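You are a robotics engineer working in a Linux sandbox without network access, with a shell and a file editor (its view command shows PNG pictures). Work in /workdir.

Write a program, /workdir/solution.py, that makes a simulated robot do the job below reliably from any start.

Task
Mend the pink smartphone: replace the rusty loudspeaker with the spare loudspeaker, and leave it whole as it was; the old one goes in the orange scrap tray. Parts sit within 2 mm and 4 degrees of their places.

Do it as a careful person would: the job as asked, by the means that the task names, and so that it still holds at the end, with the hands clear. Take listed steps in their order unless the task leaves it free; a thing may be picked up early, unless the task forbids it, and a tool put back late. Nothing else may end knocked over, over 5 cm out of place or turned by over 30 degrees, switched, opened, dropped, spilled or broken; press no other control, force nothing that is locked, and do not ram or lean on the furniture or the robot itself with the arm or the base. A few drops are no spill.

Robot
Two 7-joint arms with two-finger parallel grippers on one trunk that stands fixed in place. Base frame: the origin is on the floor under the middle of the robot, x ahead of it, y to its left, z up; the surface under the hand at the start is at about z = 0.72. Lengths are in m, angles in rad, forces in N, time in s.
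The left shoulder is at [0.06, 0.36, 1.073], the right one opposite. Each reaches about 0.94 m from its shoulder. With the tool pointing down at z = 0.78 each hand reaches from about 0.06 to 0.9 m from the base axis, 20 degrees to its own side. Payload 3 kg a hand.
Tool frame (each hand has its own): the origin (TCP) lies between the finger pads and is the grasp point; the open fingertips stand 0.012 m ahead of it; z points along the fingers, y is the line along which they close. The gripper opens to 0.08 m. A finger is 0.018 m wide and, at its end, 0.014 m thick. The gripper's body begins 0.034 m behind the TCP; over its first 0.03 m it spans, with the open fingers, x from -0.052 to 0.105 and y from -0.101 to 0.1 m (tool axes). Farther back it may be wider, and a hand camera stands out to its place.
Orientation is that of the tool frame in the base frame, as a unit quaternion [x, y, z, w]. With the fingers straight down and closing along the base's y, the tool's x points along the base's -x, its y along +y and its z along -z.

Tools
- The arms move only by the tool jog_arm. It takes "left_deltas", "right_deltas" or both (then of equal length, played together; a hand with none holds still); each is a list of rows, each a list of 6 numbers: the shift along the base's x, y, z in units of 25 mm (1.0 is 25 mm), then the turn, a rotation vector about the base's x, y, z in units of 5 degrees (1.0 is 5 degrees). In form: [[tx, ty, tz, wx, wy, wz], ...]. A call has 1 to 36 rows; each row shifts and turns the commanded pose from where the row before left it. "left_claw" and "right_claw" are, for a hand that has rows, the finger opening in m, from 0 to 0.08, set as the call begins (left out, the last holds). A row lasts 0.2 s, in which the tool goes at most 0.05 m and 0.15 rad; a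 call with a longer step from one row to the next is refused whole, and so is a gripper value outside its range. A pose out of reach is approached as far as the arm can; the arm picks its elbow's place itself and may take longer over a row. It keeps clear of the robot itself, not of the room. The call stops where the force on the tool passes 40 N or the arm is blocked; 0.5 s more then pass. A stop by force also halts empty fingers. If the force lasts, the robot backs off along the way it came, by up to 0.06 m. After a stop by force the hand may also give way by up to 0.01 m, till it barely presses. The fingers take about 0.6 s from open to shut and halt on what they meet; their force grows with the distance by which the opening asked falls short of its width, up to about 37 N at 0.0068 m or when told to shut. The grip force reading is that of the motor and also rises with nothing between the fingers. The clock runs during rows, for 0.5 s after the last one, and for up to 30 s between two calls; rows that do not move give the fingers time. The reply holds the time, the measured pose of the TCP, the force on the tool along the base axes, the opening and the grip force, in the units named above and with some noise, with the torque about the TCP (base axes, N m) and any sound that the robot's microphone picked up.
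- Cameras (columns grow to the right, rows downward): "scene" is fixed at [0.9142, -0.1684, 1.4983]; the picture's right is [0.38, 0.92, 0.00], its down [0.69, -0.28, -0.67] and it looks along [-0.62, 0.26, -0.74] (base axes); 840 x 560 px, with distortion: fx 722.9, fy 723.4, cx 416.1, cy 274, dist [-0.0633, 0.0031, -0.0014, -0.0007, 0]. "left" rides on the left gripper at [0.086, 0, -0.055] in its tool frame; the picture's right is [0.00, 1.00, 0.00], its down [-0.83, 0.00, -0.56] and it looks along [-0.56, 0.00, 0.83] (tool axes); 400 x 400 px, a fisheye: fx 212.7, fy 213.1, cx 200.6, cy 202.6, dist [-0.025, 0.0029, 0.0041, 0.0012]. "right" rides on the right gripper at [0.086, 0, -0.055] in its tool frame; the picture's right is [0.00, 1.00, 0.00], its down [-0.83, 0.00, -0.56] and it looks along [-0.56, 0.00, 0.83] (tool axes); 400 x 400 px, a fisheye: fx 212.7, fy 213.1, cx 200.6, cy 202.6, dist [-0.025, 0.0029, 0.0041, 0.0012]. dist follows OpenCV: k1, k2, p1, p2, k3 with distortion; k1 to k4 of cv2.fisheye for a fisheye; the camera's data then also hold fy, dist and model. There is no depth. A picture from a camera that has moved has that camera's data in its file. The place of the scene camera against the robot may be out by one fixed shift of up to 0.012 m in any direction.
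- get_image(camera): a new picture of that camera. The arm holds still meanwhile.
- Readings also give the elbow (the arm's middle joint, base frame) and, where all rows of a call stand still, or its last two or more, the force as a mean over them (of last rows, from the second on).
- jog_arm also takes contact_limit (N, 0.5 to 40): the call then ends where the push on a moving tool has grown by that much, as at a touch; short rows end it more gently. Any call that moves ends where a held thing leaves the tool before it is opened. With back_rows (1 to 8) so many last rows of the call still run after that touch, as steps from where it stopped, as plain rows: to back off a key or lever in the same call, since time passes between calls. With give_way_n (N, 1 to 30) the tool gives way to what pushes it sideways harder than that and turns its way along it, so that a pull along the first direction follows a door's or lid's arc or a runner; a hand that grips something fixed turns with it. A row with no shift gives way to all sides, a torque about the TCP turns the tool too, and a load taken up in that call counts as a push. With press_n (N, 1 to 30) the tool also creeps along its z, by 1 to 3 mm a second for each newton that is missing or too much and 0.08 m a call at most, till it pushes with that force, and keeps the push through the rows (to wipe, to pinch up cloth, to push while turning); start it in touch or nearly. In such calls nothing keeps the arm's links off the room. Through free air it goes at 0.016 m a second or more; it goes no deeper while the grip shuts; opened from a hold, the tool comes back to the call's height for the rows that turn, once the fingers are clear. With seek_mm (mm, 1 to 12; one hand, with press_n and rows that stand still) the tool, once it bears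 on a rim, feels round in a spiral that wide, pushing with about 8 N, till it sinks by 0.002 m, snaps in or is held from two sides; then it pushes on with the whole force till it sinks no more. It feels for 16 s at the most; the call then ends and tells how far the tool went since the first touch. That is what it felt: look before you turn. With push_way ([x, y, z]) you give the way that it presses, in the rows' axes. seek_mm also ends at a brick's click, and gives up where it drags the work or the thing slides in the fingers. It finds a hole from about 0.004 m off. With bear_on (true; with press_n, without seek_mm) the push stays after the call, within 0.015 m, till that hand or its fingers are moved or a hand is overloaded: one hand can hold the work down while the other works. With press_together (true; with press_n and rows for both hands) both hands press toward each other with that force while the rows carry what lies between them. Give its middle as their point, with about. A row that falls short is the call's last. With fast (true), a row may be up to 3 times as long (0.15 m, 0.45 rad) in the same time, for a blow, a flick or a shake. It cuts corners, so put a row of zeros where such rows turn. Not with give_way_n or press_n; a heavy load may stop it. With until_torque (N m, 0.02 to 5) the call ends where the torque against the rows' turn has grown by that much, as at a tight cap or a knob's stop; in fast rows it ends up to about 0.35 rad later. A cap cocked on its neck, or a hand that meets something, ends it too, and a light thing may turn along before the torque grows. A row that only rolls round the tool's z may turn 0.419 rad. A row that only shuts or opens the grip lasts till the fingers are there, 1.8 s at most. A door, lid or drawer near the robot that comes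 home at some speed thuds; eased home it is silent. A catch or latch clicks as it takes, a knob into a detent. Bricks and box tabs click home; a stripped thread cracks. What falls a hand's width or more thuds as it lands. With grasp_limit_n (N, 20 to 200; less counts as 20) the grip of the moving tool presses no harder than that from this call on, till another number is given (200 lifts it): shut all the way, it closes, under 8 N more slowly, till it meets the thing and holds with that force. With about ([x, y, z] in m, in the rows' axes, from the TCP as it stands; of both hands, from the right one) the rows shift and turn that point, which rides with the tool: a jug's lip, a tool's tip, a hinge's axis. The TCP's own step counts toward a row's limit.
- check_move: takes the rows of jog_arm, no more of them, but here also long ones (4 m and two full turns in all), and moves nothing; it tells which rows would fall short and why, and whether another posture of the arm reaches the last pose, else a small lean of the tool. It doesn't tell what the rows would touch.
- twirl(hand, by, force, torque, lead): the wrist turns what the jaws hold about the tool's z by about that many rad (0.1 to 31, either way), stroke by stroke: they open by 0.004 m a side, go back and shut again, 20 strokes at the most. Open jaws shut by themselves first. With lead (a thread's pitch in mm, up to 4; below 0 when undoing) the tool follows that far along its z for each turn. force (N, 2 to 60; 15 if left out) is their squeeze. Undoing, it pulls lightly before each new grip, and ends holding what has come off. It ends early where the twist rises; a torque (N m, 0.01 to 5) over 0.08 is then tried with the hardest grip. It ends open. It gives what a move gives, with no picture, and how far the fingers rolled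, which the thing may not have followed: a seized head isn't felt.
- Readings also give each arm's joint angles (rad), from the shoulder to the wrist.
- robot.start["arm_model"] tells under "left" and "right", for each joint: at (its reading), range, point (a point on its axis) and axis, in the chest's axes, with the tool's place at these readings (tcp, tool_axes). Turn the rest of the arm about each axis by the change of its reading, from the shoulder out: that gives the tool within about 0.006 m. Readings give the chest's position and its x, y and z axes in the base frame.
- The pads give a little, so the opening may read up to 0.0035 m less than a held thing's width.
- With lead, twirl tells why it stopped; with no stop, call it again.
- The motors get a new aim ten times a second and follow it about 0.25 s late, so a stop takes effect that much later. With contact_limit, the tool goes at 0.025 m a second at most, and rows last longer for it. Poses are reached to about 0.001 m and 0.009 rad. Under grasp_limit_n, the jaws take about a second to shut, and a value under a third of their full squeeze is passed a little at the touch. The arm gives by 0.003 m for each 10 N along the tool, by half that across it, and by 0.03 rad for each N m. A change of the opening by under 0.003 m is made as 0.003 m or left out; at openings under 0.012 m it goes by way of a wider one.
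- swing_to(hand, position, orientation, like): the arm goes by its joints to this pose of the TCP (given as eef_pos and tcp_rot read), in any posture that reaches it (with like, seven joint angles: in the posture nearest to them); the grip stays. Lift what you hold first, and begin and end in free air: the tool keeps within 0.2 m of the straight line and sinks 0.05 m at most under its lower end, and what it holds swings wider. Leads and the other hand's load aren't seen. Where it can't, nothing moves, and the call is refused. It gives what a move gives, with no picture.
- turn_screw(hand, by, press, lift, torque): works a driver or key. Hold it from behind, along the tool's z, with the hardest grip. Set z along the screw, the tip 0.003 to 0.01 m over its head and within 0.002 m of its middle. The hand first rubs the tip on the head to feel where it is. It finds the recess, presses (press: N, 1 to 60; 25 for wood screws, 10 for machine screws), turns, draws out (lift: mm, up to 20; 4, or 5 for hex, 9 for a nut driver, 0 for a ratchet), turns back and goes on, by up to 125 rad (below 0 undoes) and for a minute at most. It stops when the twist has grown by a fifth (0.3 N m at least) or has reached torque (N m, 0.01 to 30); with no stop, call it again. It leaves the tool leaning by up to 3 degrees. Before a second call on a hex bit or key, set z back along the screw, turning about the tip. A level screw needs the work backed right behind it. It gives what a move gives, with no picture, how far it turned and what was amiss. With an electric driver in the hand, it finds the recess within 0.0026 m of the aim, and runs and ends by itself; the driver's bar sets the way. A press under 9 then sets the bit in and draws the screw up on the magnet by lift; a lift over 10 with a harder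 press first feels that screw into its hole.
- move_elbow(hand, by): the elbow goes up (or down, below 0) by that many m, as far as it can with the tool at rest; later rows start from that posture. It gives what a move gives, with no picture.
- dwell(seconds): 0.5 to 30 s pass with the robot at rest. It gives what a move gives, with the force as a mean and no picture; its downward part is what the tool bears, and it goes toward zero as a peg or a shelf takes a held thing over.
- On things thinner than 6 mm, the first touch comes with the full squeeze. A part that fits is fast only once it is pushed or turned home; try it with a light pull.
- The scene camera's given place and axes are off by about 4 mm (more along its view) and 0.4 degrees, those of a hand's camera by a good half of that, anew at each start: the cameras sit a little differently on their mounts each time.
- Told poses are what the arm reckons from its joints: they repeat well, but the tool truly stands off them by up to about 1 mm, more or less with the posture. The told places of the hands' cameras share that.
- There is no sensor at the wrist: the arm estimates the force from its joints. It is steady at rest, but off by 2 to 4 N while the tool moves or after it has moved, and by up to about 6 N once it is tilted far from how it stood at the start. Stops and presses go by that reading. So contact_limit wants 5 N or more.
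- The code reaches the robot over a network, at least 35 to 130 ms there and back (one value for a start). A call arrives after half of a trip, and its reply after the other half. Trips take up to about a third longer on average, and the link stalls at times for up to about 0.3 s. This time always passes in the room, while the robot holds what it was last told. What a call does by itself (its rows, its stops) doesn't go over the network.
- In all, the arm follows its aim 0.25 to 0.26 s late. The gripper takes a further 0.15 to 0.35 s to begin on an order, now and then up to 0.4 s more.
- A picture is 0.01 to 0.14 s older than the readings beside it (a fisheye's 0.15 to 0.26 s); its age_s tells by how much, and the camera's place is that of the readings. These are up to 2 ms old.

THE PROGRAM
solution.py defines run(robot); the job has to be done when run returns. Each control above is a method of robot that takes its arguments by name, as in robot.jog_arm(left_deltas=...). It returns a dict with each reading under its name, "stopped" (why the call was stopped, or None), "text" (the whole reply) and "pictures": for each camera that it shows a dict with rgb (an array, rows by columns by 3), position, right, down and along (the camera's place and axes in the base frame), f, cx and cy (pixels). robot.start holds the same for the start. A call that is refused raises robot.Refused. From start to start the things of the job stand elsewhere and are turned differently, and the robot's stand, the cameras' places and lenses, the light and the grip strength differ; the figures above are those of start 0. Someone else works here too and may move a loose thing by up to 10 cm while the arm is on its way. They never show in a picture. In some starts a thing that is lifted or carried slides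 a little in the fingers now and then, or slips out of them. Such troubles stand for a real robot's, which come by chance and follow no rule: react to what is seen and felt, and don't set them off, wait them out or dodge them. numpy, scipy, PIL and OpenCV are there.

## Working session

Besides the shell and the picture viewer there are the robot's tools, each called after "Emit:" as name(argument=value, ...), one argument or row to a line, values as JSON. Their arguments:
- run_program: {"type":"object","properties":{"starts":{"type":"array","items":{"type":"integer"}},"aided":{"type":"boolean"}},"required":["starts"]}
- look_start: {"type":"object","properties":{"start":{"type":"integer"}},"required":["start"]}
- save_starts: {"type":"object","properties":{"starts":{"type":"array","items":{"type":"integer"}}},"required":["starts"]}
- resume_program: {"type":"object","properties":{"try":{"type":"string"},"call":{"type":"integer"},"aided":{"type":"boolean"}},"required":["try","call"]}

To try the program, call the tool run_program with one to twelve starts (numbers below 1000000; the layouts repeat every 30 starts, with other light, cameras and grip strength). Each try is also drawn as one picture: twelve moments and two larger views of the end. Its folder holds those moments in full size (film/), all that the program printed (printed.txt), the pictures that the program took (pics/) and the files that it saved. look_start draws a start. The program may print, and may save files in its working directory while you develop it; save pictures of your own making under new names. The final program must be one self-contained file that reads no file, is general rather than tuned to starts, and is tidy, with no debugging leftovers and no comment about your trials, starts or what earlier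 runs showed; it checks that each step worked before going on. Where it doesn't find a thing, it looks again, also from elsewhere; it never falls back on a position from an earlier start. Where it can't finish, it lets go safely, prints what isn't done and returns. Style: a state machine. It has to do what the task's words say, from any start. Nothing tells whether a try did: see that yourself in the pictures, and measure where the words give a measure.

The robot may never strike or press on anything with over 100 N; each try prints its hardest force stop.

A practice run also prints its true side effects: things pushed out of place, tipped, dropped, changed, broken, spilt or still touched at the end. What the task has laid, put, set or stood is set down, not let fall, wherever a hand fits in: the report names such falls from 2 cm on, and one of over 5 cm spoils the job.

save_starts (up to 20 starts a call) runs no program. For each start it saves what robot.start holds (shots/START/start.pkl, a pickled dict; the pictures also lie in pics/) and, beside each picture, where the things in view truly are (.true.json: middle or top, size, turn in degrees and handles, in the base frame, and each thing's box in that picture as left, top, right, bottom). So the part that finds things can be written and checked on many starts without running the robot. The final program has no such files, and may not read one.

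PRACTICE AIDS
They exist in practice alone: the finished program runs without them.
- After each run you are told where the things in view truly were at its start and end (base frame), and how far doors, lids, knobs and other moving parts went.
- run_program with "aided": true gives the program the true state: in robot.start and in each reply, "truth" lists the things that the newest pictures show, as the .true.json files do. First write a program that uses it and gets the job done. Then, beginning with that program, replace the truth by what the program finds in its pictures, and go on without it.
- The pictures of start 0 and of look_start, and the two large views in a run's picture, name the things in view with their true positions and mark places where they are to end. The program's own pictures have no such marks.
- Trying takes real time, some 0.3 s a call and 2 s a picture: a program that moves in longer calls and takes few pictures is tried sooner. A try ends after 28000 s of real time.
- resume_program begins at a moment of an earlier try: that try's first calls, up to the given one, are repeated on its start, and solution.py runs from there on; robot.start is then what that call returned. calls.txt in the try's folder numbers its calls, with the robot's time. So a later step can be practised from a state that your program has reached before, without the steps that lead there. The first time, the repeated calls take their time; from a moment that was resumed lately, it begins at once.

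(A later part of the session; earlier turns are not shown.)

Emit:
run_program(
  starts=[1,3,4,5,7,8],
  aided=true,
)

```text
start 1: the program ran to its end; ended at 368 s after 265 calls; force stops 0; side effects: none; picture: runs/018_start1/film.png
truly, at the start (base frame, m): spare loudspeaker middle [0.336, -0.112, 0.731], turned -64.0 degrees; pink back cover middle [0.45, -0.03, 0.758], turned -90.0 degrees; orange scrap tray top [0.42, 0.15, 0.724], turned -90.0 degrees; battery charger plug middle [0.61, -0.408, 0.805], turned -180.0 degrees; charge key middle [0.566, -0.225, 0.742], slid to -0.0 (shut 0.0, open 0.002); alcohol pump dish middle [0.75, 0.035, 0.805], slid to -0.0 (shut 0.0, open 0.004); battery charger middle [0.605, -0.18, 0.732], turned -90.0 degrees; repair ticket middle [0.462, -0.295, 0.748], turned -90.0 degrees; black circuit board middle [0.6, 0.185, 0.721], turned 82.0 degrees; battery charger cord middle [0.622, -0.336, 0.732]; hot plate power key middle [0.755, -0.233, 0.753], slid to -0.0 (shut 0.0, open 0.002); gold glass back middle [0.605, 0.05, 0.728], turned -180.0 degrees; heat dial middle [0.748, -0.175, 0.75], turned to 0.0 degrees (shut 0.0, open 270.0); gold phone middle [0.605, 0.05, 0.723], turned -180.0 degrees; screen cleaner spray trigger middle [0.891, 0.025, 0.9], turned to -0.0 degrees (shut 0.0, open 20.0); wipes box middle [0.798, 0.195, 0.761], turned 133.0 degrees
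truly, at the end (base frame, m): pink back cover middle [0.45, -0.03, 0.758], turned -90.0 degrees; rusty loudspeaker middle [0.421, 0.15, 0.727], turned -90.0 degrees; orange scrap tray top [0.42, 0.15, 0.724], turned -90.0 degrees; battery charger plug middle [0.61, -0.408, 0.805], turned -180.0 degrees; repair ticket middle [0.462, -0.295, 0.748], turned -90.0 degrees; teal phone middle [0.615, 0.46, 0.724], turned 86.0 degrees; red phone middle [0.615, 0.35, 0.724], turned 98.0 degrees; battery charger cord middle [0.622, -0.336, 0.732]; charge key middle [0.566, -0.225, 0.742], slid to -0.0 (shut 0.0, open 0.002); orange scrap tray middle [0.42, 0.15, 0.732], turned -90.0 degrees
truly, parts that move: charge key slides from 0 (shut) to 2 (open) mm: -0 at the start, -0 to -0 on the way, -0 at the end; alcohol pump dish slides from 0 (shut) to 4 (open) mm: -0 at the start, -0 to -0 on the way, -0 at the end; hot plate power key slides from 0 (shut) to 2 (open) mm: -0 at the start, -0 to -0 on the way, -0 at the end; heat dial turns from 0 (shut) to 270 (open) degrees: 0 at the start, 0 to 0 on the way, 0 at the end; screen cleaner spray trigger turns from 0 (shut) to 20 (open) degrees: -0 at the start, -0 to -0 on the way, -0 at the end; flat phone battery lead turns from -10 (shut) to 170 (open) degrees: -0.1 at the start, -0.1 to -0.1 on the way, -0.1 at the end; new phone battery pull tab turns from -9 (shut) to 180 (open) degrees: -9 at the start, -9 to -9 on the way, -9 at the end; charger spring pin slides from 0 (shut) to 1 (open) mm: -0 at the start, -0 to -0 on the way, -0 at the end
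insert the spare: the spare loudspeaker has slid in the fingers
press the spare: the spare loudspeaker does not lie on its seat
Done: the spare is in, the cover is on and the rusty loudspeaker lies in the tray.

start 3: the program ran to its end; ended at 410 s after 328 calls; force stops 1, the hardest at 42 N; side effects: none; picture: runs/018_start3/film.png
truly, at the start (base frame, m): spare loudspeaker middle [0.421, -0.236, 0.731], turned -110.0 degrees; pink back cover middle [0.4, -0.08, 0.758], turned -90.0 degrees; orange scrap tray top [0.37, 0.1, 0.724], turned -90.0 degrees; alcohol pump dish middle [0.7, -0.015, 0.805], slid to -0.0 (shut 0.0, open 0.004); battery charger plug middle [0.56, -0.458, 0.805], turned -180.0 degrees; charge key middle [0.516, -0.275, 0.742], slid to -0.0 (shut 0.0, open 0.002); black circuit board middle [0.55, 0.135, 0.721], turned 82.0 degrees; gold glass back middle [0.555, 0.0, 0.728], turned -180.0 degrees; gold phone middle [0.555, 0.0, 0.723], turned -180.0 degrees; battery charger middle [0.555, -0.23, 0.732], turned -90.0 degrees; repair ticket middle [0.412, -0.345, 0.748], turned -90.0 degrees; alcohol dispenser middle [0.7, -0.015, 0.759], turned -90.0 degrees; battery charger cord middle [0.572, -0.386, 0.732]; loudspeaker rest middle [0.421, -0.236, 0.724], turned -110.0 degrees; wipes box middle [0.748, 0.145, 0.761], turned 133.0 degrees; orange scrap tray middle [0.37, 0.1, 0.732], turned -90.0 degrees
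truly, at the end (base frame, m): pink back cover middle [0.4, -0.08, 0.758], turned -90.0 degrees; rusty loudspeaker middle [0.37, 0.101, 0.727], turned -89.0 degrees; orange scrap tray top [0.37, 0.1, 0.724], turned -90.0 degrees; battery charger plug middle [0.56, -0.458, 0.805], turned -180.0 degrees; repair ticket middle [0.412, -0.345, 0.748], turned -90.0 degrees; microfibre cloth middle [0.546, 0.573, 0.723], its own corners [[0.615, 0.506, 0.723], [0.611, 0.636, 0.725], [0.481, 0.637, 0.723], [0.485, 0.508, 0.723]], 100% lying open; teal phone middle [0.565, 0.41, 0.724], turned 86.0 degrees; battery charger cord middle [0.572, -0.386, 0.732]; charge key middle [0.516, -0.275, 0.742], slid to -0.0 (shut 0.0, open 0.002); red phone middle [0.565, 0.3, 0.724], turned 98.0 degrees; loudspeaker rest middle [0.421, -0.236, 0.724], turned -110.0 degrees; new phone battery pull tab middle [0.683, 0.59, 0.722], turned to -9.0 degrees (shut -9.0, open 180.0); battery charger middle [0.555, -0.23, 0.732], turned -90.0 degrees; new phone battery middle [0.682, 0.63, 0.722], turned -180.0 degrees; white back cover middle [0.735, 0.485, 0.722], turned 94.0 degrees; phone hot plate plug middle [0.79, -0.458, 0.805], turned -180.0 degrees
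truly, parts that move: alcohol pump dish slides from 0 (shut) to 4 (open) mm: -0 at the start, -0 to -0 on the way, -0 at the end; charge key slides from 0 (shut) to 2 (open) mm: -0 at the start, -0 to -0 on the way, -0 at the end; heat dial turns from 0 (shut) to 270 (open) degrees: 0 at the start, 0 to 0 on the way, 0 at the end; flat phone battery lead turns from -10 (shut) to 170 (open) degrees: -0.1 at the start, -0.1 to -0.1 on the way, -0.1 at the end; new phone battery pull tab turns from -9 (shut) to 180 (open) degrees: -9 at the start, -9 to -9 on the way, -9 at the end; hot plate power key slides from 0 (shut) to 2 (open) mm: -0 at the start, -0 to -0 on the way, -0 at the end; charger spring pin slides from 0 (shut) to 1 (open) mm: -0 at the start, -0 to -0 on the way, -0 at the end
press the spare: the spare loudspeaker did not snap in
Done: the spare is in, the cover is on and the rusty loudspeaker lies in the tray.

start 4: the program ran to its end; ended at 336 s after 249 calls; force stops 0; side effects: none; picture: runs/018_start4/film.png
truly, at the start (base frame, m): spare loudspeaker middle [0.367, -0.067, 0.731], turned -118.0 degrees; pink back cover middle [0.5, -0.03, 0.758], turned -90.0 degrees; orange scrap tray top [0.47, 0.15, 0.724], turned -90.0 degrees; battery charger plug middle [0.66, -0.408, 0.805], turned -180.0 degrees; charge key middle [0.616, -0.225, 0.742], slid to -0.0 (shut 0.0, open 0.002); orange scrap tray middle [0.47, 0.15, 0.732], turned -90.0 degrees; repair ticket middle [0.512, -0.295, 0.748], turned -90.0 degrees; battery charger middle [0.655, -0.18, 0.732], turned -90.0 degrees; battery charger cord middle [0.672, -0.336, 0.732]; phone holder middle [0.5, -0.03, 0.74], turned -90.0 degrees; black circuit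 board middle [0.65, 0.185, 0.721], turned 82.0 degrees; gold glass back middle [0.655, 0.05, 0.728], turned -180.0 degrees; gold phone middle [0.655, 0.05, 0.723], turned -180.0 degrees; hot plate power key middle [0.805, -0.233, 0.753], slid to -0.0 (shut 0.0, open 0.002); heat dial middle [0.798, -0.175, 0.75], turned to 0.0 degrees (shut 0.0, open 270.0); flat phone battery lead middle [0.751, -0.108, 0.723], turned to -0.1 degrees (shut -10.0, open 170.0)
truly, at the end (base frame, m): pink back cover middle [0.5, -0.03, 0.758], turned -90.0 degrees; rusty loudspeaker middle [0.469, 0.152, 0.727], turned -90.0 degrees; orange scrap tray top [0.47, 0.15, 0.724], turned -90.0 degrees; battery charger plug middle [0.66, -0.408, 0.805], turned -180.0 degrees; repair ticket middle [0.512, -0.295, 0.748], turned -90.0 degrees; teal phone middle [0.665, 0.46, 0.724], turned 86.0 degrees; microfibre cloth middle [0.646, 0.623, 0.723], its own corners [[0.714, 0.556, 0.723], [0.71, 0.686, 0.725], [0.581, 0.687, 0.723], [0.585, 0.558, 0.723]], 100% lying open; red phone middle [0.665, 0.35, 0.724], turned 98.0 degrees; battery charger cord middle [0.672, -0.336, 0.732]; charge key middle [0.616, -0.225, 0.742], slid to -0.0 (shut 0.0, open 0.002); orange scrap tray middle [0.47, 0.15, 0.732], turned -90.0 degrees
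truly, parts that move: charge key slides from 0 (shut) to 2 (open) mm: -0 at the start, -0 to -0 on the way, -0 at the end; hot plate power key slides from 0 (shut) to 2 (open) mm: -0 at the start, -0 to -0 on the way, -0 at the end; heat dial turns from 0 (shut) to 270 (open) degrees: 0 at the start, 0 to 0 on the way, 0 at the end; flat phone battery lead turns from -10 (shut) to 170 (open) degrees: -0.1 at the start, -0.1 to -0.1 on the way, -0.1 at the end; alcohol pump dish slides from 0 (shut) to 4 (open) mm: -0 at the start, -0 to -0 on the way, -0 at the end; charger spring pin slides from 0 (shut) to 1 (open) mm: -0 at the start, -0 to -0 on the way, -0 at the end
Done: the spare is in, the cover is on and the rusty loudspeaker lies in the tray.

start 5: the program ran to its end; ended at 407 s after 296 calls; force stops 3, the hardest at 40 N; side effects: none; picture: runs/018_start5/film.png
truly, at the start (base frame, m): spare loudspeaker middle [0.446, -0.127, 0.731], turned -98.0 degrees; pink back cover middle [0.4, 0.02, 0.758], turned -90.0 degrees; orange scrap tray top [0.37, 0.2, 0.724], turned -90.0 degrees; charge key middle [0.516, -0.175, 0.742], slid to -0.0 (shut 0.0, open 0.002); battery charger middle [0.555, -0.13, 0.732], turned -90.0 degrees; battery charger plug middle [0.56, -0.358, 0.805], turned -180.0 degrees; heat dial middle [0.698, -0.125, 0.75], turned to 0.0 degrees (shut 0.0, open 270.0); loudspeaker rest middle [0.446, -0.127, 0.724], turned -98.0 degrees; battery charger cord middle [0.572, -0.286, 0.732]; repair ticket middle [0.412, -0.245, 0.748], turned -90.0 degrees; black circuit board middle [0.55, 0.235, 0.721], turned 82.0 degrees; red phone middle [0.565, 0.4, 0.724], turned 98.0 degrees; flat phone battery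 middle [0.63, -0.006, 0.722], turned 90.0 degrees; alcohol pump dish middle [0.7, 0.085, 0.805], slid to -0.0 (shut 0.0, open 0.004); wipes box middle [0.748, 0.245, 0.761], turned 133.0 degrees; phone hot plate middle [0.775, -0.1, 0.756], turned -90.0 degrees
truly, at the end (base frame, m): pink back cover middle [0.4, 0.02, 0.758], turned -90.0 degrees; rusty loudspeaker middle [0.37, 0.2, 0.727], turned -90.0 degrees; orange scrap tray top [0.37, 0.2, 0.724], turned -90.0 degrees; battery charger plug middle [0.56, -0.358, 0.805], turned -180.0 degrees; teal phone middle [0.565, 0.51, 0.724], turned 86.0 degrees; red phone middle [0.565, 0.4, 0.724], turned 98.0 degrees; microfibre cloth middle [0.546, 0.673, 0.723], its own corners [[0.614, 0.606, 0.723], [0.61, 0.736, 0.725], [0.481, 0.737, 0.723], [0.485, 0.608, 0.723]], 100% lying open; repair ticket middle [0.412, -0.245, 0.748], turned -90.0 degrees; battery charger cord middle [0.572, -0.286, 0.732]; black circuit board middle [0.55, 0.235, 0.721], turned 82.0 degrees; orange scrap tray middle [0.37, 0.2, 0.732], turned -90.0 degrees; steel screw dish middle [0.735, 0.445, 0.728], turned 90.0 degrees; charge key middle [0.516, -0.175, 0.742], slid to -0.0 (shut 0.0, open 0.002); white back cover middle [0.735, 0.585, 0.722], turned 94.0 degrees
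truly, parts that move: charge key slides from 0 (shut) to 2 (open) mm: -0 at the start, -0 to -0 on the way, -0 at the end; heat dial turns from 0 (shut) to 270 (open) degrees: 0 at the start, 0 to 0 on the way, 0 at the end; alcohol pump dish slides from 0 (shut) to 4 (open) mm: -0 at the start, -0 to -0 on the way, -0 at the end; flat phone battery lead turns from -10 (shut) to 170 (open) degrees: -0.1 at the start, -0.1 to -0.1 on the way, -0.1 at the end; new phone battery pull tab turns from -9 (shut) to 180 (open) degrees: -9 at the start, -9 to -9 on the way, -9 at the end; hot plate power key slides from 0 (shut) to 2 (open) mm: -0 at the start, -0 to -0 on the way, -0 at the end; charger spring pin slides from 0 (shut) to 1 (open) mm: -0 at the start, -0 to -0 on the way, -0 at the end
measure for the cover: the right arm was stopped in a swing
Done: the spare is in, the cover is on and the rusty loudspeaker lies in the tray.

start 7: the program ran to its end; ended at 379 s after 289 calls; force stops 1, the hardest at 40 N; side effects: none; picture: runs/018_start7/film.png
truly, at the start (base frame, m): spare loudspeaker middle [0.411, -0.165, 0.731], turned -125.0 degrees; pink back cover middle [0.5, 0.02, 0.758], turned -90.0 degrees; orange scrap tray top [0.47, 0.2, 0.724], turned -90.0 degrees; battery charger plug middle [0.66, -0.358, 0.805], turned -180.0 degrees; repair ticket middle [0.512, -0.245, 0.748], turned -90.0 degrees; charge key middle [0.616, -0.175, 0.742], slid to -0.0 (shut 0.0, open 0.002); black circuit board middle [0.65, 0.235, 0.721], turned 82.0 degrees; orange scrap tray middle [0.47, 0.2, 0.732], turned -90.0 degrees; red phone middle [0.665, 0.4, 0.724], turned 98.0 degrees; battery charger middle [0.655, -0.13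, 0.732], turned -90.0 degrees; battery charger cord middle [0.672, -0.286, 0.732]; loudspeaker rest middle [0.411, -0.165, 0.724], turned -125.0 degrees; gold glass back middle [0.655, 0.1, 0.728], turned -180.0 degrees; gold phone middle [0.655, 0.1, 0.723], turned -180.0 degrees; alcohol pump dish middle [0.8, 0.085, 0.805], slid to -0.0 (shut 0.0, open 0.004); teal phone middle [0.665, 0.51, 0.724], turned 86.0 degrees
truly, at the end (base frame, m): pink back cover middle [0.5, 0.02, 0.758], turned -90.0 degrees; rusty loudspeaker middle [0.47, 0.201, 0.727], turned -90.0 degrees; orange scrap tray top [0.47, 0.2, 0.724], turned -90.0 degrees; battery charger plug middle [0.66, -0.358, 0.805], turned -180.0 degrees; teal phone middle [0.665, 0.51, 0.724], turned 86.0 degrees; repair ticket middle [0.512, -0.245, 0.748], turned -90.0 degrees; red phone middle [0.665, 0.4, 0.724], turned 98.0 degrees; orange scrap tray middle [0.47, 0.2, 0.732], turned -90.0 degrees; battery charger cord middle [0.672, -0.286, 0.732]; loudspeaker rest middle [0.411, -0.165, 0.724], turned -125.0 degrees
truly, parts that move: charge key slides from 0 (shut) to 2 (open) mm: -0 at the start, -0 to -0 on the way, -0 at the end; alcohol pump dish slides from 0 (shut) to 4 (open) mm: -0 at the start, -0 to -0 on the way, -0 at the end; hot plate power key slides from 0 (shut) to 2 (open) mm: -0 at the start, -0 to -0 on the way, -0 at the end; heat dial turns from 0 (shut) to 270 (open) degrees: 0 at the start, 0 to 0 on the way, 0 at the end; flat phone battery lead turns from -10 (shut) to 170 (open) degrees: -0.1 at the start, -0.1 to -0.1 on the way, -0.1 at the end; charger spring pin slides from 0 (shut) to 1 (open) mm: -0 at the start, -0 to -0 on the way, -0 at the end
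Done: the spare is in, the cover is on and the rusty loudspeaker lies in the tray.

start 8: the program ran to its end; ended at 333 s after 243 calls; force stops 0; side effects: none; picture: runs/018_start8/film.png
truly, at the start (base frame, m): spare loudspeaker middle [0.314, -0.034, 0.731], turned -128.0 degrees; pink back cover middle [0.45, 0.07, 0.758], turned -90.0 degrees; orange scrap tray top [0.42, 0.25, 0.724], turned -90.0 degrees; battery charger plug middle [0.61, -0.308, 0.805], turned -180.0 degrees; red phone middle [0.615, 0.45, 0.724], turned 98.0 degrees; black circuit board middle [0.6, 0.285, 0.721], turned 82.0 degrees; charge key middle [0.566, -0.125, 0.742], slid to -0.0 (shut 0.0, open 0.002); battery charger cord middle [0.622, -0.236, 0.732]; heat dial middle [0.748, -0.075, 0.75], turned to 0.0 degrees (shut 0.0, open 270.0); battery charger middle [0.605, -0.08, 0.732], turned -90.0 degrees; phone hot plate plug middle [0.84, -0.308, 0.805], turned -180.0 degrees; orange scrap tray middle [0.42, 0.25, 0.732], turned -90.0 degrees; teal phone middle [0.615, 0.56, 0.724], turned 86.0 degrees; repair ticket middle [0.462, -0.195, 0.748], turned -90.0 degrees; phone hot plate middle [0.825, -0.05, 0.756], turned -90.0 degrees; flat phone battery lead middle [0.701, -0.008, 0.723], turned to -0.1 degrees (shut -10.0, open 170.0)
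truly, at the end (base frame, m): pink back cover middle [0.45, 0.07, 0.758], turned -90.0 degrees; rusty loudspeaker middle [0.42, 0.251, 0.727], turned -89.0 degrees; orange scrap tray top [0.42, 0.25, 0.724], turned -90.0 degrees; battery charger plug middle [0.61, -0.308, 0.805], turned -180.0 degrees; red phone middle [0.615, 0.45, 0.724], turned 98.0 degrees; teal phone middle [0.615, 0.56, 0.724], turned 86.0 degrees; orange scrap tray middle [0.42, 0.25, 0.732], turned -90.0 degrees; black circuit board middle [0.6, 0.285, 0.721], turned 82.0 degrees; repair ticket middle [0.462, -0.195, 0.748], turned -90.0 degrees; battery charger cord middle [0.622, -0.236, 0.732]
truly, parts that move: charge key slides from 0 (shut) to 2 (open) mm: -0 at the start, -0 to -0 on the way, -0 at the end; heat dial turns from 0 (shut) to 270 (open) degrees: 0 at the start, 0 to 0 on the way, 0 at the end; flat phone battery lead turns from -10 (shut) to 170 (open) degrees: -0.1 at the start, -0.1 to -0.1 on the way, -0.1 at the end; hot plate power key slides from 0 (shut) to 2 (open) mm: -0 at the start, -0 to -0 on the way, -0 at the end; alcohol pump dish slides from 0 (shut) to 4 (open) mm: -0 at the start, -0 to -0 on the way, -0 at the end; charger spring pin slides from 0 (shut) to 1 (open) mm: -0 at the start, -0 to -0 on the way, -0 at the end
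Done: the spare is in, the cover is on and the rusty loudspeaker lies in the tray.
```

```bash
cd /workdir; f() { sed -E 's/ \[[-0-9. ]+\]$//; s/the force on the tool passed its limit at/FORCE/; s/\(the readings.*//' | cut -c1-175; }; echo START5; grep -n -B3 -A3 "in a swing" runs/018_start5/log.txt | f; grep "stopped in" runs/018_start5/log.txt runs/018_start7/log.txt -h | f; echo START1; sed -n '/== fetch the spare/,/== inspect the spare/p' runs/018_start1/log.txt | grep -v "align\|012345\|==" | f; echo START3;  sed -n '/== fetch the spare/,/== inspect the spare/p' runs/018_start3/log.txt | grep -v "012345\|==" | f
```

```text
START5
66-[218 304s]   fit spare loudspeaker [216, 218] 0125 (399.5 -30.1 753.2|-0.2 0.0 0.0) d (0.1 -0.7 0.7|-0.3 0.0 0.0) q=0.92 truth [0.399, -0.03, 0.757] 0.0 t0 
67-[218 304s] == measure for the cover cpu 13
68-[220 309s]    ! swing_to [] ['stopped (right hand): FORCE 40 N 
69:measure for the cover: the right arm was stopped in a swing
70-[220 309s] == measure for the cover cpu 13
71-[228 323s]   fit phone [226, 228] 015 (399.8 18.5 720.0|-0.5 0.0 0.0) d (-0.0 -4.6 0.0|-0.5 0.0 0.0) q=1.00 truth [0.401, 0.339, 0.724] 0.0 t0 
72-[228 323s] == fetch the cover cpu 13
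[64 97s]    ! jog_arm ['left_deltas'] ['heard: pop', 'stopped in row 1 (right hand): FORCE 40 N 
measure for the cover: the right arm was stopped in a swing
[270 377s]    ! jog_arm ['left_deltas'] ['stopped in row 1 (left hand): FORCE 40 N 
[227 300s]    ! jog_arm ['right_deltas'] ['heard: snap', 'stopped in row 1 (right hand): FORCE 40 N 
START1
[160 237s]   fit spare loudspeaker [158, 160] 0125 (335.7 -112.8 727.1|26.2 0.0 0.0) d (0.0 -0.1 0.0|0.1 0.0 0.0) q=0.98 truth [0.336, -0.112, 0.731] 26.0 t0 
[162 239s]   fit spare loudspeaker [162] 015 (335.3 -112.5 727.1|26.5 0.0 0.0) d (-0.2 0.5 0.0|0.3 0.0 0.0) q=0.95 truth [0.336, -0.112, 0.731] 26.0 t0 
[165 244s]    right lower (334.9 -111.9 741.8|116.7 0.1 -0.1) err (0.7 0.1 0.2|0.1 0.1 -0.1) F [1.4, -2.8, 0.7] gap 0.0617 0.0001907095966395822 
[169 250s]   fit phone [169] 015 (449.3 -30.1 720.0|0.2 0.0 0.0) d (-0.2 0.2 0.0|0.1 0.0 0.0) q=1.00 truth [0.45, 0.29, 0.724] 0.0 t0 
[170 250s]   fit spare loudspeaker [170] 1 (450.1 -79.1 765.5|0.0 -0.2 -0.1) d (0.0 0.9 0.0|0.0 0.0 0.0) q=0.39 truth [0.451, -0.08, 0.769] 0.0 t1 
insert the spare: the spare loudspeaker has slid in the fingers
[172 255s]    right lower (334.9 -111.5 741.9|116.4 -0.2 0.4) err (0.5 -0.0 0.1|-0.1 -0.2 0.4) F [0.6, -0.7, -0.5] gap 0.0486 9.87955443366717e-05 
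[179 263s]   fit spare loudspeaker [177, 179] 0125 (335.5 -111.7 726.3|26.6 0.0 0.0) d (-0.1 -0.2 -0.0|0.3 0.0 0.0) q=0.97 truth [0.336, -0.112, 0.731] 26.0 t0 
press the spare: the spare loudspeaker does not lie on its seat
[183 266s]   fit spare loudspeaker [181, 183] 0125 (335.5 -112.1 727.6|26.3 0.0 0.0) d (0.0 0.1 0.1|-0.0 0.0 0.0) q=0.97 truth [0.336, -0.112, 0.731] 26.0 t0 
[185 269s]   fit spare loudspeaker [185] 015 (335.7 -112.5 727.6|27.1 0.0 0.0) d (-0.0 -0.4 0.0|0.8 0.0 0.0) q=0.96 truth [0.336, -0.112, 0.731] 26.0 t0 
[189 274s]    right lower (335.2 -112.1 742.6|117.1 0.0 -0.2) err (0.6 0.3 0.5|0.0 0.0 -0.2) F [1.3, -2.3, 0.3] gap 0.0617 0.0004948784142833063 
[193 280s]   fit phone [193] 015 (449.1 -30.1 720.0|0.2 0.0 0.0) d (-0.2 -0.0 0.0|0.0 0.0 0.0) q=1.00 truth [0.45, 0.29, 0.724] 0.0 t0 
[194 280s]   fit spare loudspeaker [194] 1 (450.0 -78.8 765.7|0.2 -0.1 -0.1) d (-0.0 1.5 0.0|0.0 0.0 -0.0) q=0.67 truth [0.451, -0.079, 0.769] -1.0 t1 
[205 288s]    ! jog_arm ['right_deltas'] ['heard: snap']
[205 288s]    right push (448.8 -80.4 767.6|90.1 0.1 -0.1)  F [-3.5, -4.8, 21.5] gap 0.0486 True
START3
[158 227s]   fit spare loudspeaker [156, 158] 0125 (421.3 -235.2 729.0|-19.6 0.0 0.0) d (0.0 0.1 -0.0|-0.1 0.0 0.0) q=0.96 truth [0.421, -0.236, 0.731] -20.0 t0 
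[161 230s]   fit spare loudspeaker [161] 015 (420.7 -236.5 729.0|-19.4 0.0 0.0) d (-0.1 -1.5 0.0|0.2 0.0 0.0) q=0.95 truth [0.421, -0.236, 0.731] -20.0 t0 
[163 233s]    right align (420.9 -236.5 753.2|70.8 -0.1 -0.1) err (0.1 -0.2 -0.3|0.2 -0.1 -0.1) F [1.0, 1.1, 1.3] gap 0.0616  
[164 234s]    right lower (420.7 -236.2 744.3|70.8 -0.2 -0.1) err (0.3 0.1 0.8|0.2 -0.2 -0.1) F [0.9, 0.2, 1.4] gap 0.0616 0.0008125194454200457 
[168 240s]   fit phone [168] 015 (399.6 -79.4 720.0|0.0 0.0 0.0) d (0.1 0.2 0.0|0.1 0.0 0.0) q=1.00 truth [0.397, 0.241, 0.724] 0.0 t0 
[169 240s]   fit spare loudspeaker [169] 1 (399.4 -129.8 765.8|-0.3 0.1 -0.2) d (-0.0 -0.2 0.0|0.0 0.0 -0.0) q=0.88 truth [0.4, -0.129, 0.768] -1.0 t1 
[170 241s]    right align (400.0 -129.0 774.5|90.2 -0.2 -0.2) err (-0.1 -0.4 0.2|0.1 -0.2 -0.2) F [0.3, -0.6, 1.3] gap 0.0486  
[181 249s]    right push (400.1 -128.5 770.9|90.3 -0.5 -0.3)  F [-1.9, -6.4, 35.8] gap 0.0486 True
[190 259s]   fit spare loudspeaker [188, 190] 0125 (400.5 -126.3 754.1|0.4 0.0 0.0) d (0.0 -0.6 0.4|-0.3 0.0 0.0) q=0.94 truth [0.4, -0.128, 0.758] 0.0 t2 
[192 265s]    right align (400.9 -126.2 777.5|90.2 0.1 -0.1) err (0.1 -0.4 0.0|-0.2 0.1 -0.1) F [-0.9, 0.8, 2.7] gap 0.0  
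[204 274s]    ! jog_arm ['right_deltas'] ['stopped in row 1 (right hand): FORCE 42 N 
[204 274s]    right push (400.7 -125.3 773.4|90.2 -0.6 -0.0)  F [0.4, 0.9, 4.6] gap 0.0097 True
[208 278s]    right align (400.4 -123.2 777.4|90.4 0.0 0.0) err (0.1 0.1 -0.1|0.0 0.0 0.0) F [-0.1, 0.4, 1.2] gap 0.0  
[220 287s]    right push (400.1 -123.2 773.2|90.4 -0.2 -0.1)  F [-2.8, -9.0, 37.7] gap 0.0 True
[224 292s]    right align (400.7 -129.4 777.3|90.4 0.0 0.0) err (-0.1 -0.2 -0.2|0.0 0.0 0.0) F [-0.8, 0.3, 0.9] gap 0.0  
[235 300s]    right push (400.8 -129.6 773.3|90.4 -0.5 -0.2)  F [-3.3, -8.9, 35.2] gap 0.0 True
press the spare: the spare loudspeaker did not snap in
[244 309s]   fit spare loudspeaker [242, 244] 0125 (400.6 -127.1 756.0|1.0 0.0 0.0) d (0.1 -0.1 0.2|-0.5 0.0 0.0) q=0.97 truth [0.4, -0.128, 0.758] 1.0 t2 
[246 312s]   fit spare loudspeaker [246] 015 (400.3 -127.8 756.0|1.6 0.0 0.0) d (-0.3 -0.7 0.0|0.6 0.0 0.0) q=0.95 truth [0.4, -0.128, 0.758] 1.0 t2 
[248 315s]    right align (400.4 -127.9 780.6|91.5 0.0 0.0) err (-0.1 -0.1 0.1|-0.1 0.0 0.0) F [0.7, -1.1, 2.3] gap 0.0619  
[249 317s]    right lower (400.1 -127.9 771.5|91.5 0.0 0.0) err (-0.1 0.2 1.0|-0.1 0.0 0.0) F [0.4, -0.8, 2.5] gap 0.0619 0.0009857886671681415 
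[252 320s]   fit phone [252] 015 (399.4 -79.3 720.0|0.1 0.0 0.0) d (-0.2 0.1 0.0|0.1 0.0 0.0) q=1.00 truth [0.397, 0.241, 0.724] 0.0 t0 
[253 320s]   fit spare loudspeaker [253] 1 (399.8 -130.4 767.8|0.4 0.0 0.0) d (0.0 -0.7 0.0|-0.0 0.0 0.0) q=0.87 truth [0.4, -0.129, 0.77] 0.0 t2 
[256 323s]    right align (399.2 -128.9 773.8|90.4 0.0 0.0) err (-0.2 0.4 -0.2|0.3 0.0 0.0) F [1.0, 0.4, 1.9] gap 0.0486  
[266 331s]    ! jog_arm ['right_deltas'] ['heard: snap']
[266 331s]    right push (399.6 -130.0 768.9|90.3 0.2 0.0)  F [-4.7, -11.0, 30.6] gap 0.0486 True
```

```bash
cd /workdir; grep -hA2 "== insert the cover" runs/018_*/log.txt | grep "fit back" | cut -c1-140; grep -hA1 "== insert the spare" runs/018_*/log.txt | grep "fit spare" | cut -c1-150; grep -h "right push\|left push" runs/018_*/log.txt | grep "gap 0.04[89]\|gap 0.059\|gap 0.0 " | sed -E 's/\[[-0-9. ]+\]$//' | cut -c1-120; sed -n 217,223p runs/018_start5/calls.txt
cat > solution.py <<'E'
import numpy as np
from scipy.spatial.transform import Rotation as R
def run(robot):
    s=robot.start; print(s['right_eef_pos'],s['right_joint angles'],s['right_elbow'])
    r=robot.swing_to(hand='right',position=[0.42,-0.5,1.0],orientation=(R.from_euler('z',90,degrees=True)*R.from_quat([0,1,0,0])).as_quat().tolist(),like=[-0.7,0.85,1.2,2.2,-1.0,0.8,-0.6])
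    print(r['text']); robot.get_image(camera='scene')
E
```

```text
[241 339s]   fit back cover [241] 012345 (450.1 -28.8 763.2|-0.7 11.4 -0.0) d (1.0 1.7 -2.2|-0.2 11.3 -0.1) q=0.94 truth [0.45, -0.029, 0.76
[303 382s]   fit back cover [303] 012345 (399.8 -78.6 765.8|0.5 0.2 0.1) d (-0.0 1.4 -0.5|0.1 0.2 0.4) q=1.00 truth [0.399, -0.079, 0.77] 0.
[222 305s]   fit back cover [222] 012345 (501.5 -30.1 765.3|-0.1 1.4 0.1) d (-0.1 1.0 -0.5|0.0 1.4 0.1) q=1.00 truth [0.502, -0.031, 0.769] 
[243 344s]   fit back cover [243] 012345 (397.8 17.7 766.7|-0.7 -10.6 0.0) d (-1.8 0.3 0.6|-0.0 -10.8 0.0) q=0.89 truth [0.399, 0.019, 0.77]
[262 348s]   fit back cover [262] 012345 (499.1 20.2 765.6|-0.0 1.1 -0.5) d (-0.4 0.9 -0.1|0.1 1.2 -0.1) q=1.00 truth [0.499, 0.02, 0.77] 0.
[217 304s]   fit back cover [217] 012345 (450.5 70.1 765.9|-0.5 0.3 -0.5) d (0.3 1.2 0.2|-0.1 0.4 -0.1) q=1.00 truth [0.45, 0.07, 0.77] 0.0 
[170 250s]   fit spare loudspeaker [170] 1 (450.1 -79.1 765.5|0.0 -0.2 -0.1) d (0.0 0.9 0.0|0.0 0.0 0.0) q=0.39 truth [0.451, -0.08, 0.769] 0.0 t1 
[194 280s]   fit spare loudspeaker [194] 1 (450.0 -78.8 765.7|0.2 -0.1 -0.1) d (-0.0 1.5 0.0|0.0 0.0 -0.0) q=0.67 truth [0.451, -0.079, 0.769] -1.0 t1
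[169 240s]   fit spare loudspeaker [169] 1 (399.4 -129.8 765.8|-0.3 0.1 -0.2) d (-0.0 -0.2 0.0|0.0 0.0 -0.0) q=0.88 truth [0.4, -0.129, 0.768] -1.0 t1
[253 320s]   fit spare loudspeaker [253] 1 (399.8 -130.4 767.8|0.4 0.0 0.0) d (0.0 -0.7 0.0|-0.0 0.0 0.0) q=0.87 truth [0.4, -0.129, 0.77] 0.0 t2 
[172 246s]   fit spare loudspeaker [172] 1 (500.4 -80.0 764.9|-0.3 -0.2 0.1) d (-0.0 -0.3 0.0|-0.0 0.0 0.0) q=0.61 truth [0.501, -0.08, 0.768] 0.0 t1 
[170 254s]   fit spare loudspeaker [170] 1 (399.3 -29.4 765.6|-0.4 0.1 0.2) d (0.0 -0.2 0.0|-0.0 0.0 -0.0) q=0.80 truth [0.399, -0.029, 0.77] 0.0 t0 
[171 247s]   fit spare loudspeaker [171] 1 (500.3 -30.1 766.0|-0.4 -0.2 0.0) d (-0.0 -0.0 0.0|0.0 0.0 -0.0) q=0.94 truth [0.5, -0.03, 0.77] -1.0 t1 
[170 246s]   fit spare loudspeaker [170] 1 (449.6 19.4 764.9|-0.3 -0.2 0.1) d (-0.0 0.4 0.0|-0.0 0.0 0.0) q=0.74 truth [0.449, 0.02, 0.768] 0.0 t0 
[205 288s]    right push (448.8 -80.4 767.6|90.1 0.1 -0.1)  F [-3.5, -4.8, 21.5] gap 0.0486 True 
[250 347s]    left push (447.0 -32.2 767.8|-90.1 -0.2 11.1)  F [3.7, 2.7, 19.4] gap 0.0593 True 
[181 249s]    right push (400.1 -128.5 770.9|90.3 -0.5 -0.3)  F [-1.9, -6.4, 35.8] gap 0.0486 True 
[220 287s]    right push (400.1 -123.2 773.2|90.4 -0.2 -0.1)  F [-2.8, -9.0, 37.7] gap 0.0 True 
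[235 300s]    right push (400.8 -129.6 773.3|90.4 -0.5 -0.2)  F [-3.3, -8.9, 35.2] gap 0.0 True 
[266 331s]    right push (399.6 -130.0 768.9|90.3 0.2 0.0)  F [-4.7, -11.0, 30.6] gap 0.0486 True 
[313 391s]    left push (400.4 -80.6 768.8|-89.6 -0.3 -0.0)  F [-2.0, 4.7, 13.8] gap 0.059 True 
[184 255s]    right push (500.1 -80.9 767.9|90.2 -0.2 -0.0)  F [-5.5, -7.5, 30.1] gap 0.0488 True 
[234 316s]    left push (499.5 -30.2 767.9|-90.2 -0.1 0.7)  F [-1.6, 2.3, 15.2] gap 0.059 True 
[183 266s]    right push (400.0 -29.5 768.7|89.7 -0.3 -0.2)  F [-0.9, -6.6, 31.5] gap 0.0488 True 
[205 291s]    right push (398.9 -30.3 771.9|89.8 0.1 -0.2)  F [-6.5, -9.9, 32.7] gap 0.0 True 
[256 356s]    left push (404.2 18.5 771.3|-90.1 -0.0 -9.6)  F [-5.5, 8.1, 38.0] gap 0.0592 True 
[270 377s]    left push (402.3 18.0 775.8|-90.0 0.1 -0.1)  F [-0.5, -1.8, -1.3] gap 0.0 True 
[281 386s]    left push (402.0 21.3 773.7|-89.8 0.2 0.0)  F [-1.6, 5.7, 20.9] gap 0.0 True 
[186 259s]    right push (500.3 -29.6 768.3|90.2 -0.2 -0.0)  F [-5.2, -4.6, 31.8] gap 0.0489 True 
[212 287s]    right push (500.7 -29.5 772.3|90.1 -0.2 -0.1)  F [-5.4, -8.0, 35.1] gap 0.0 True 
[274 358s]    left push (499.9 19.3 768.2|-89.6 0.3 0.6)  F [1.3, 5.8, 21.1] gap 0.0591 True 
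[181 255s]    right push (450.6 20.0 768.4|90.2 -0.2 -0.0)  F [-6.9, -4.9, 19.2] gap 0.049 True 
[228 313s]    left push (449.7 68.6 767.8|-89.8 -0.0 0.2)  F [-2.6, 5.7, 15.8] gap 0.0594 True 
217 304.2 s jog_arm
218 304.3 s get_image
219 306.8 s jog_arm
220 308.8 s swing_to
221 310.0 s jog_arm
222 312.6 s swing_to
223 317.4 s swing_to
```

Emit:
resume_program(
  try="018_start5",
  call=219,
)

```text
start 5: the program ran to its end; ended at 309 s after 2 calls; force stops 2, the hardest at 40 N; side effects: none; picture: runs/019_start5/film.png
truly, at the start (base frame, m): spare loudspeaker middle [0.446, -0.127, 0.731], turned -98.0 degrees; pink back cover middle [0.4, 0.02, 0.758], turned -90.0 degrees; orange scrap tray top [0.37, 0.2, 0.724], turned -90.0 degrees; charge key middle [0.516, -0.175, 0.742], slid to -0.0 (shut 0.0, open 0.002); battery charger middle [0.555, -0.13, 0.732], turned -90.0 degrees; battery charger plug middle [0.56, -0.358, 0.805], turned -180.0 degrees; heat dial middle [0.698, -0.125, 0.75], turned to 0.0 degrees (shut 0.0, open 270.0); loudspeaker rest middle [0.446, -0.127, 0.724], turned -98.0 degrees; battery charger cord middle [0.572, -0.286, 0.732]; repair ticket middle [0.412, -0.245, 0.748], turned -90.0 degrees; black circuit board middle [0.55, 0.235, 0.721], turned 82.0 degrees; red phone middle [0.565, 0.4, 0.724], turned 98.0 degrees; flat phone battery middle [0.63, -0.006, 0.722], turned 90.0 degrees; alcohol pump dish middle [0.7, 0.085, 0.805], slid to -0.0 (shut 0.0, open 0.004); wipes box middle [0.748, 0.245, 0.761], turned 133.0 degrees; phone hot plate middle [0.775, -0.1, 0.756], turned -90.0 degrees
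truly, at the end (base frame, m): spare loudspeaker middle [0.399, -0.03, 0.757], turned -90.0 degrees; pink back cover middle [0.401, 0.339, 0.724], turned -90.0 degrees; rusty loudspeaker middle [0.37, 0.2, 0.727], turned -90.0 degrees; orange scrap tray top [0.37, 0.2, 0.724], turned -90.0 degrees; battery charger plug middle [0.56, -0.358, 0.805], turned -180.0 degrees; battery charger cord middle [0.572, -0.286, 0.732]; repair ticket middle [0.412, -0.245, 0.748], turned -90.0 degrees; charge key middle [0.516, -0.175, 0.742], slid to -0.0 (shut 0.0, open 0.002); battery charger middle [0.555, -0.13, 0.732], turned -90.0 degrees; loudspeaker rest middle [0.446, -0.127, 0.724], turned -98.0 degrees; phone hot plate plug middle [0.79, -0.358, 0.805], turned -180.0 degrees; heat dial middle [0.698, -0.125, 0.75], turned to 0.0 degrees (shut 0.0, open 270.0); phone hot plate cord middle [0.792, -0.289, 0.732]; teal phone middle [0.565, 0.51, 0.724], turned 86.0 degrees; red phone middle [0.565, 0.4, 0.724], turned 98.0 degrees; microfibre cloth middle [0.546, 0.673, 0.723], its own corners [[0.614, 0.606, 0.723], [0.61, 0.736, 0.725], [0.481, 0.737, 0.723], [0.485, 0.608, 0.723]], 100% lying open
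truly, parts that move: charge key slides from 0 (shut) to 2 (open) mm: -0 at the start, -0 to -0 on the way, -0 at the end; heat dial turns from 0 (shut) to 270 (open) degrees: 0 at the start, 0 to 0 on the way, 0 at the end; alcohol pump dish slides from 0 (shut) to 4 (open) mm: -0 at the start, -0 to -0 on the way, -0 at the end; new phone battery pull tab turns from -9 (shut) to 180 (open) degrees: -9 at the start, -9 to -9 on the way, -9 at the end
[0.3995, -0.0311, 0.8999] [-0.719, 0.74, 1.464, 2.414, -0.997, 0.925, -0.115] [0.279, -0.4429, 1.3001]
time: 308.8
left_eef_pos: [0.42, 0.5003, 0.9998]
left_tcp_rot: [0.706, 0.708, 0.001, 0.002]
left_force: [-0.1, -2.1, -0.6]
left_torque: [0.15, 0.06, -0.05]
left_finger_gap: 0.08
left_gripper_force: 0.0
left_joint angles: [-0.284, -0.398, -0.091, 2.683, -0.042, 0.853, -1.908]
left_elbow: [0.0131, 0.354, 1.3959]
right_eef_pos: [0.5121, -0.3417, 0.8494]
right_tcp_rot: [-0.653, 0.741, -0.038, -0.149]
right_force: [-1.2, 7.8, -0.3]
right_torque: [-0.16, 0.1, 0.38]
right_finger_gap: 0.08
right_gripper_force: 0.1
right_joint angles: [-0.822, 0.374, 0.908, 2.374, -0.712, 0.885, -0.806]
right_elbow: [0.218, -0.435, 1.3489]
chest position: [-0.0001, 0.0002, 1.0731]
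chest axes: [[1.0, -0.0001, 0.0002], [0.0001, 1.0, -0.0002], [-0.0002, 0.0002, 1.0]]
stops so far: 2, the hardest at 40 N
stopped (right hand): the force on the tool passed its limit at 40 N (the readings are from after the stop); the commanded pose is now the measured one
```

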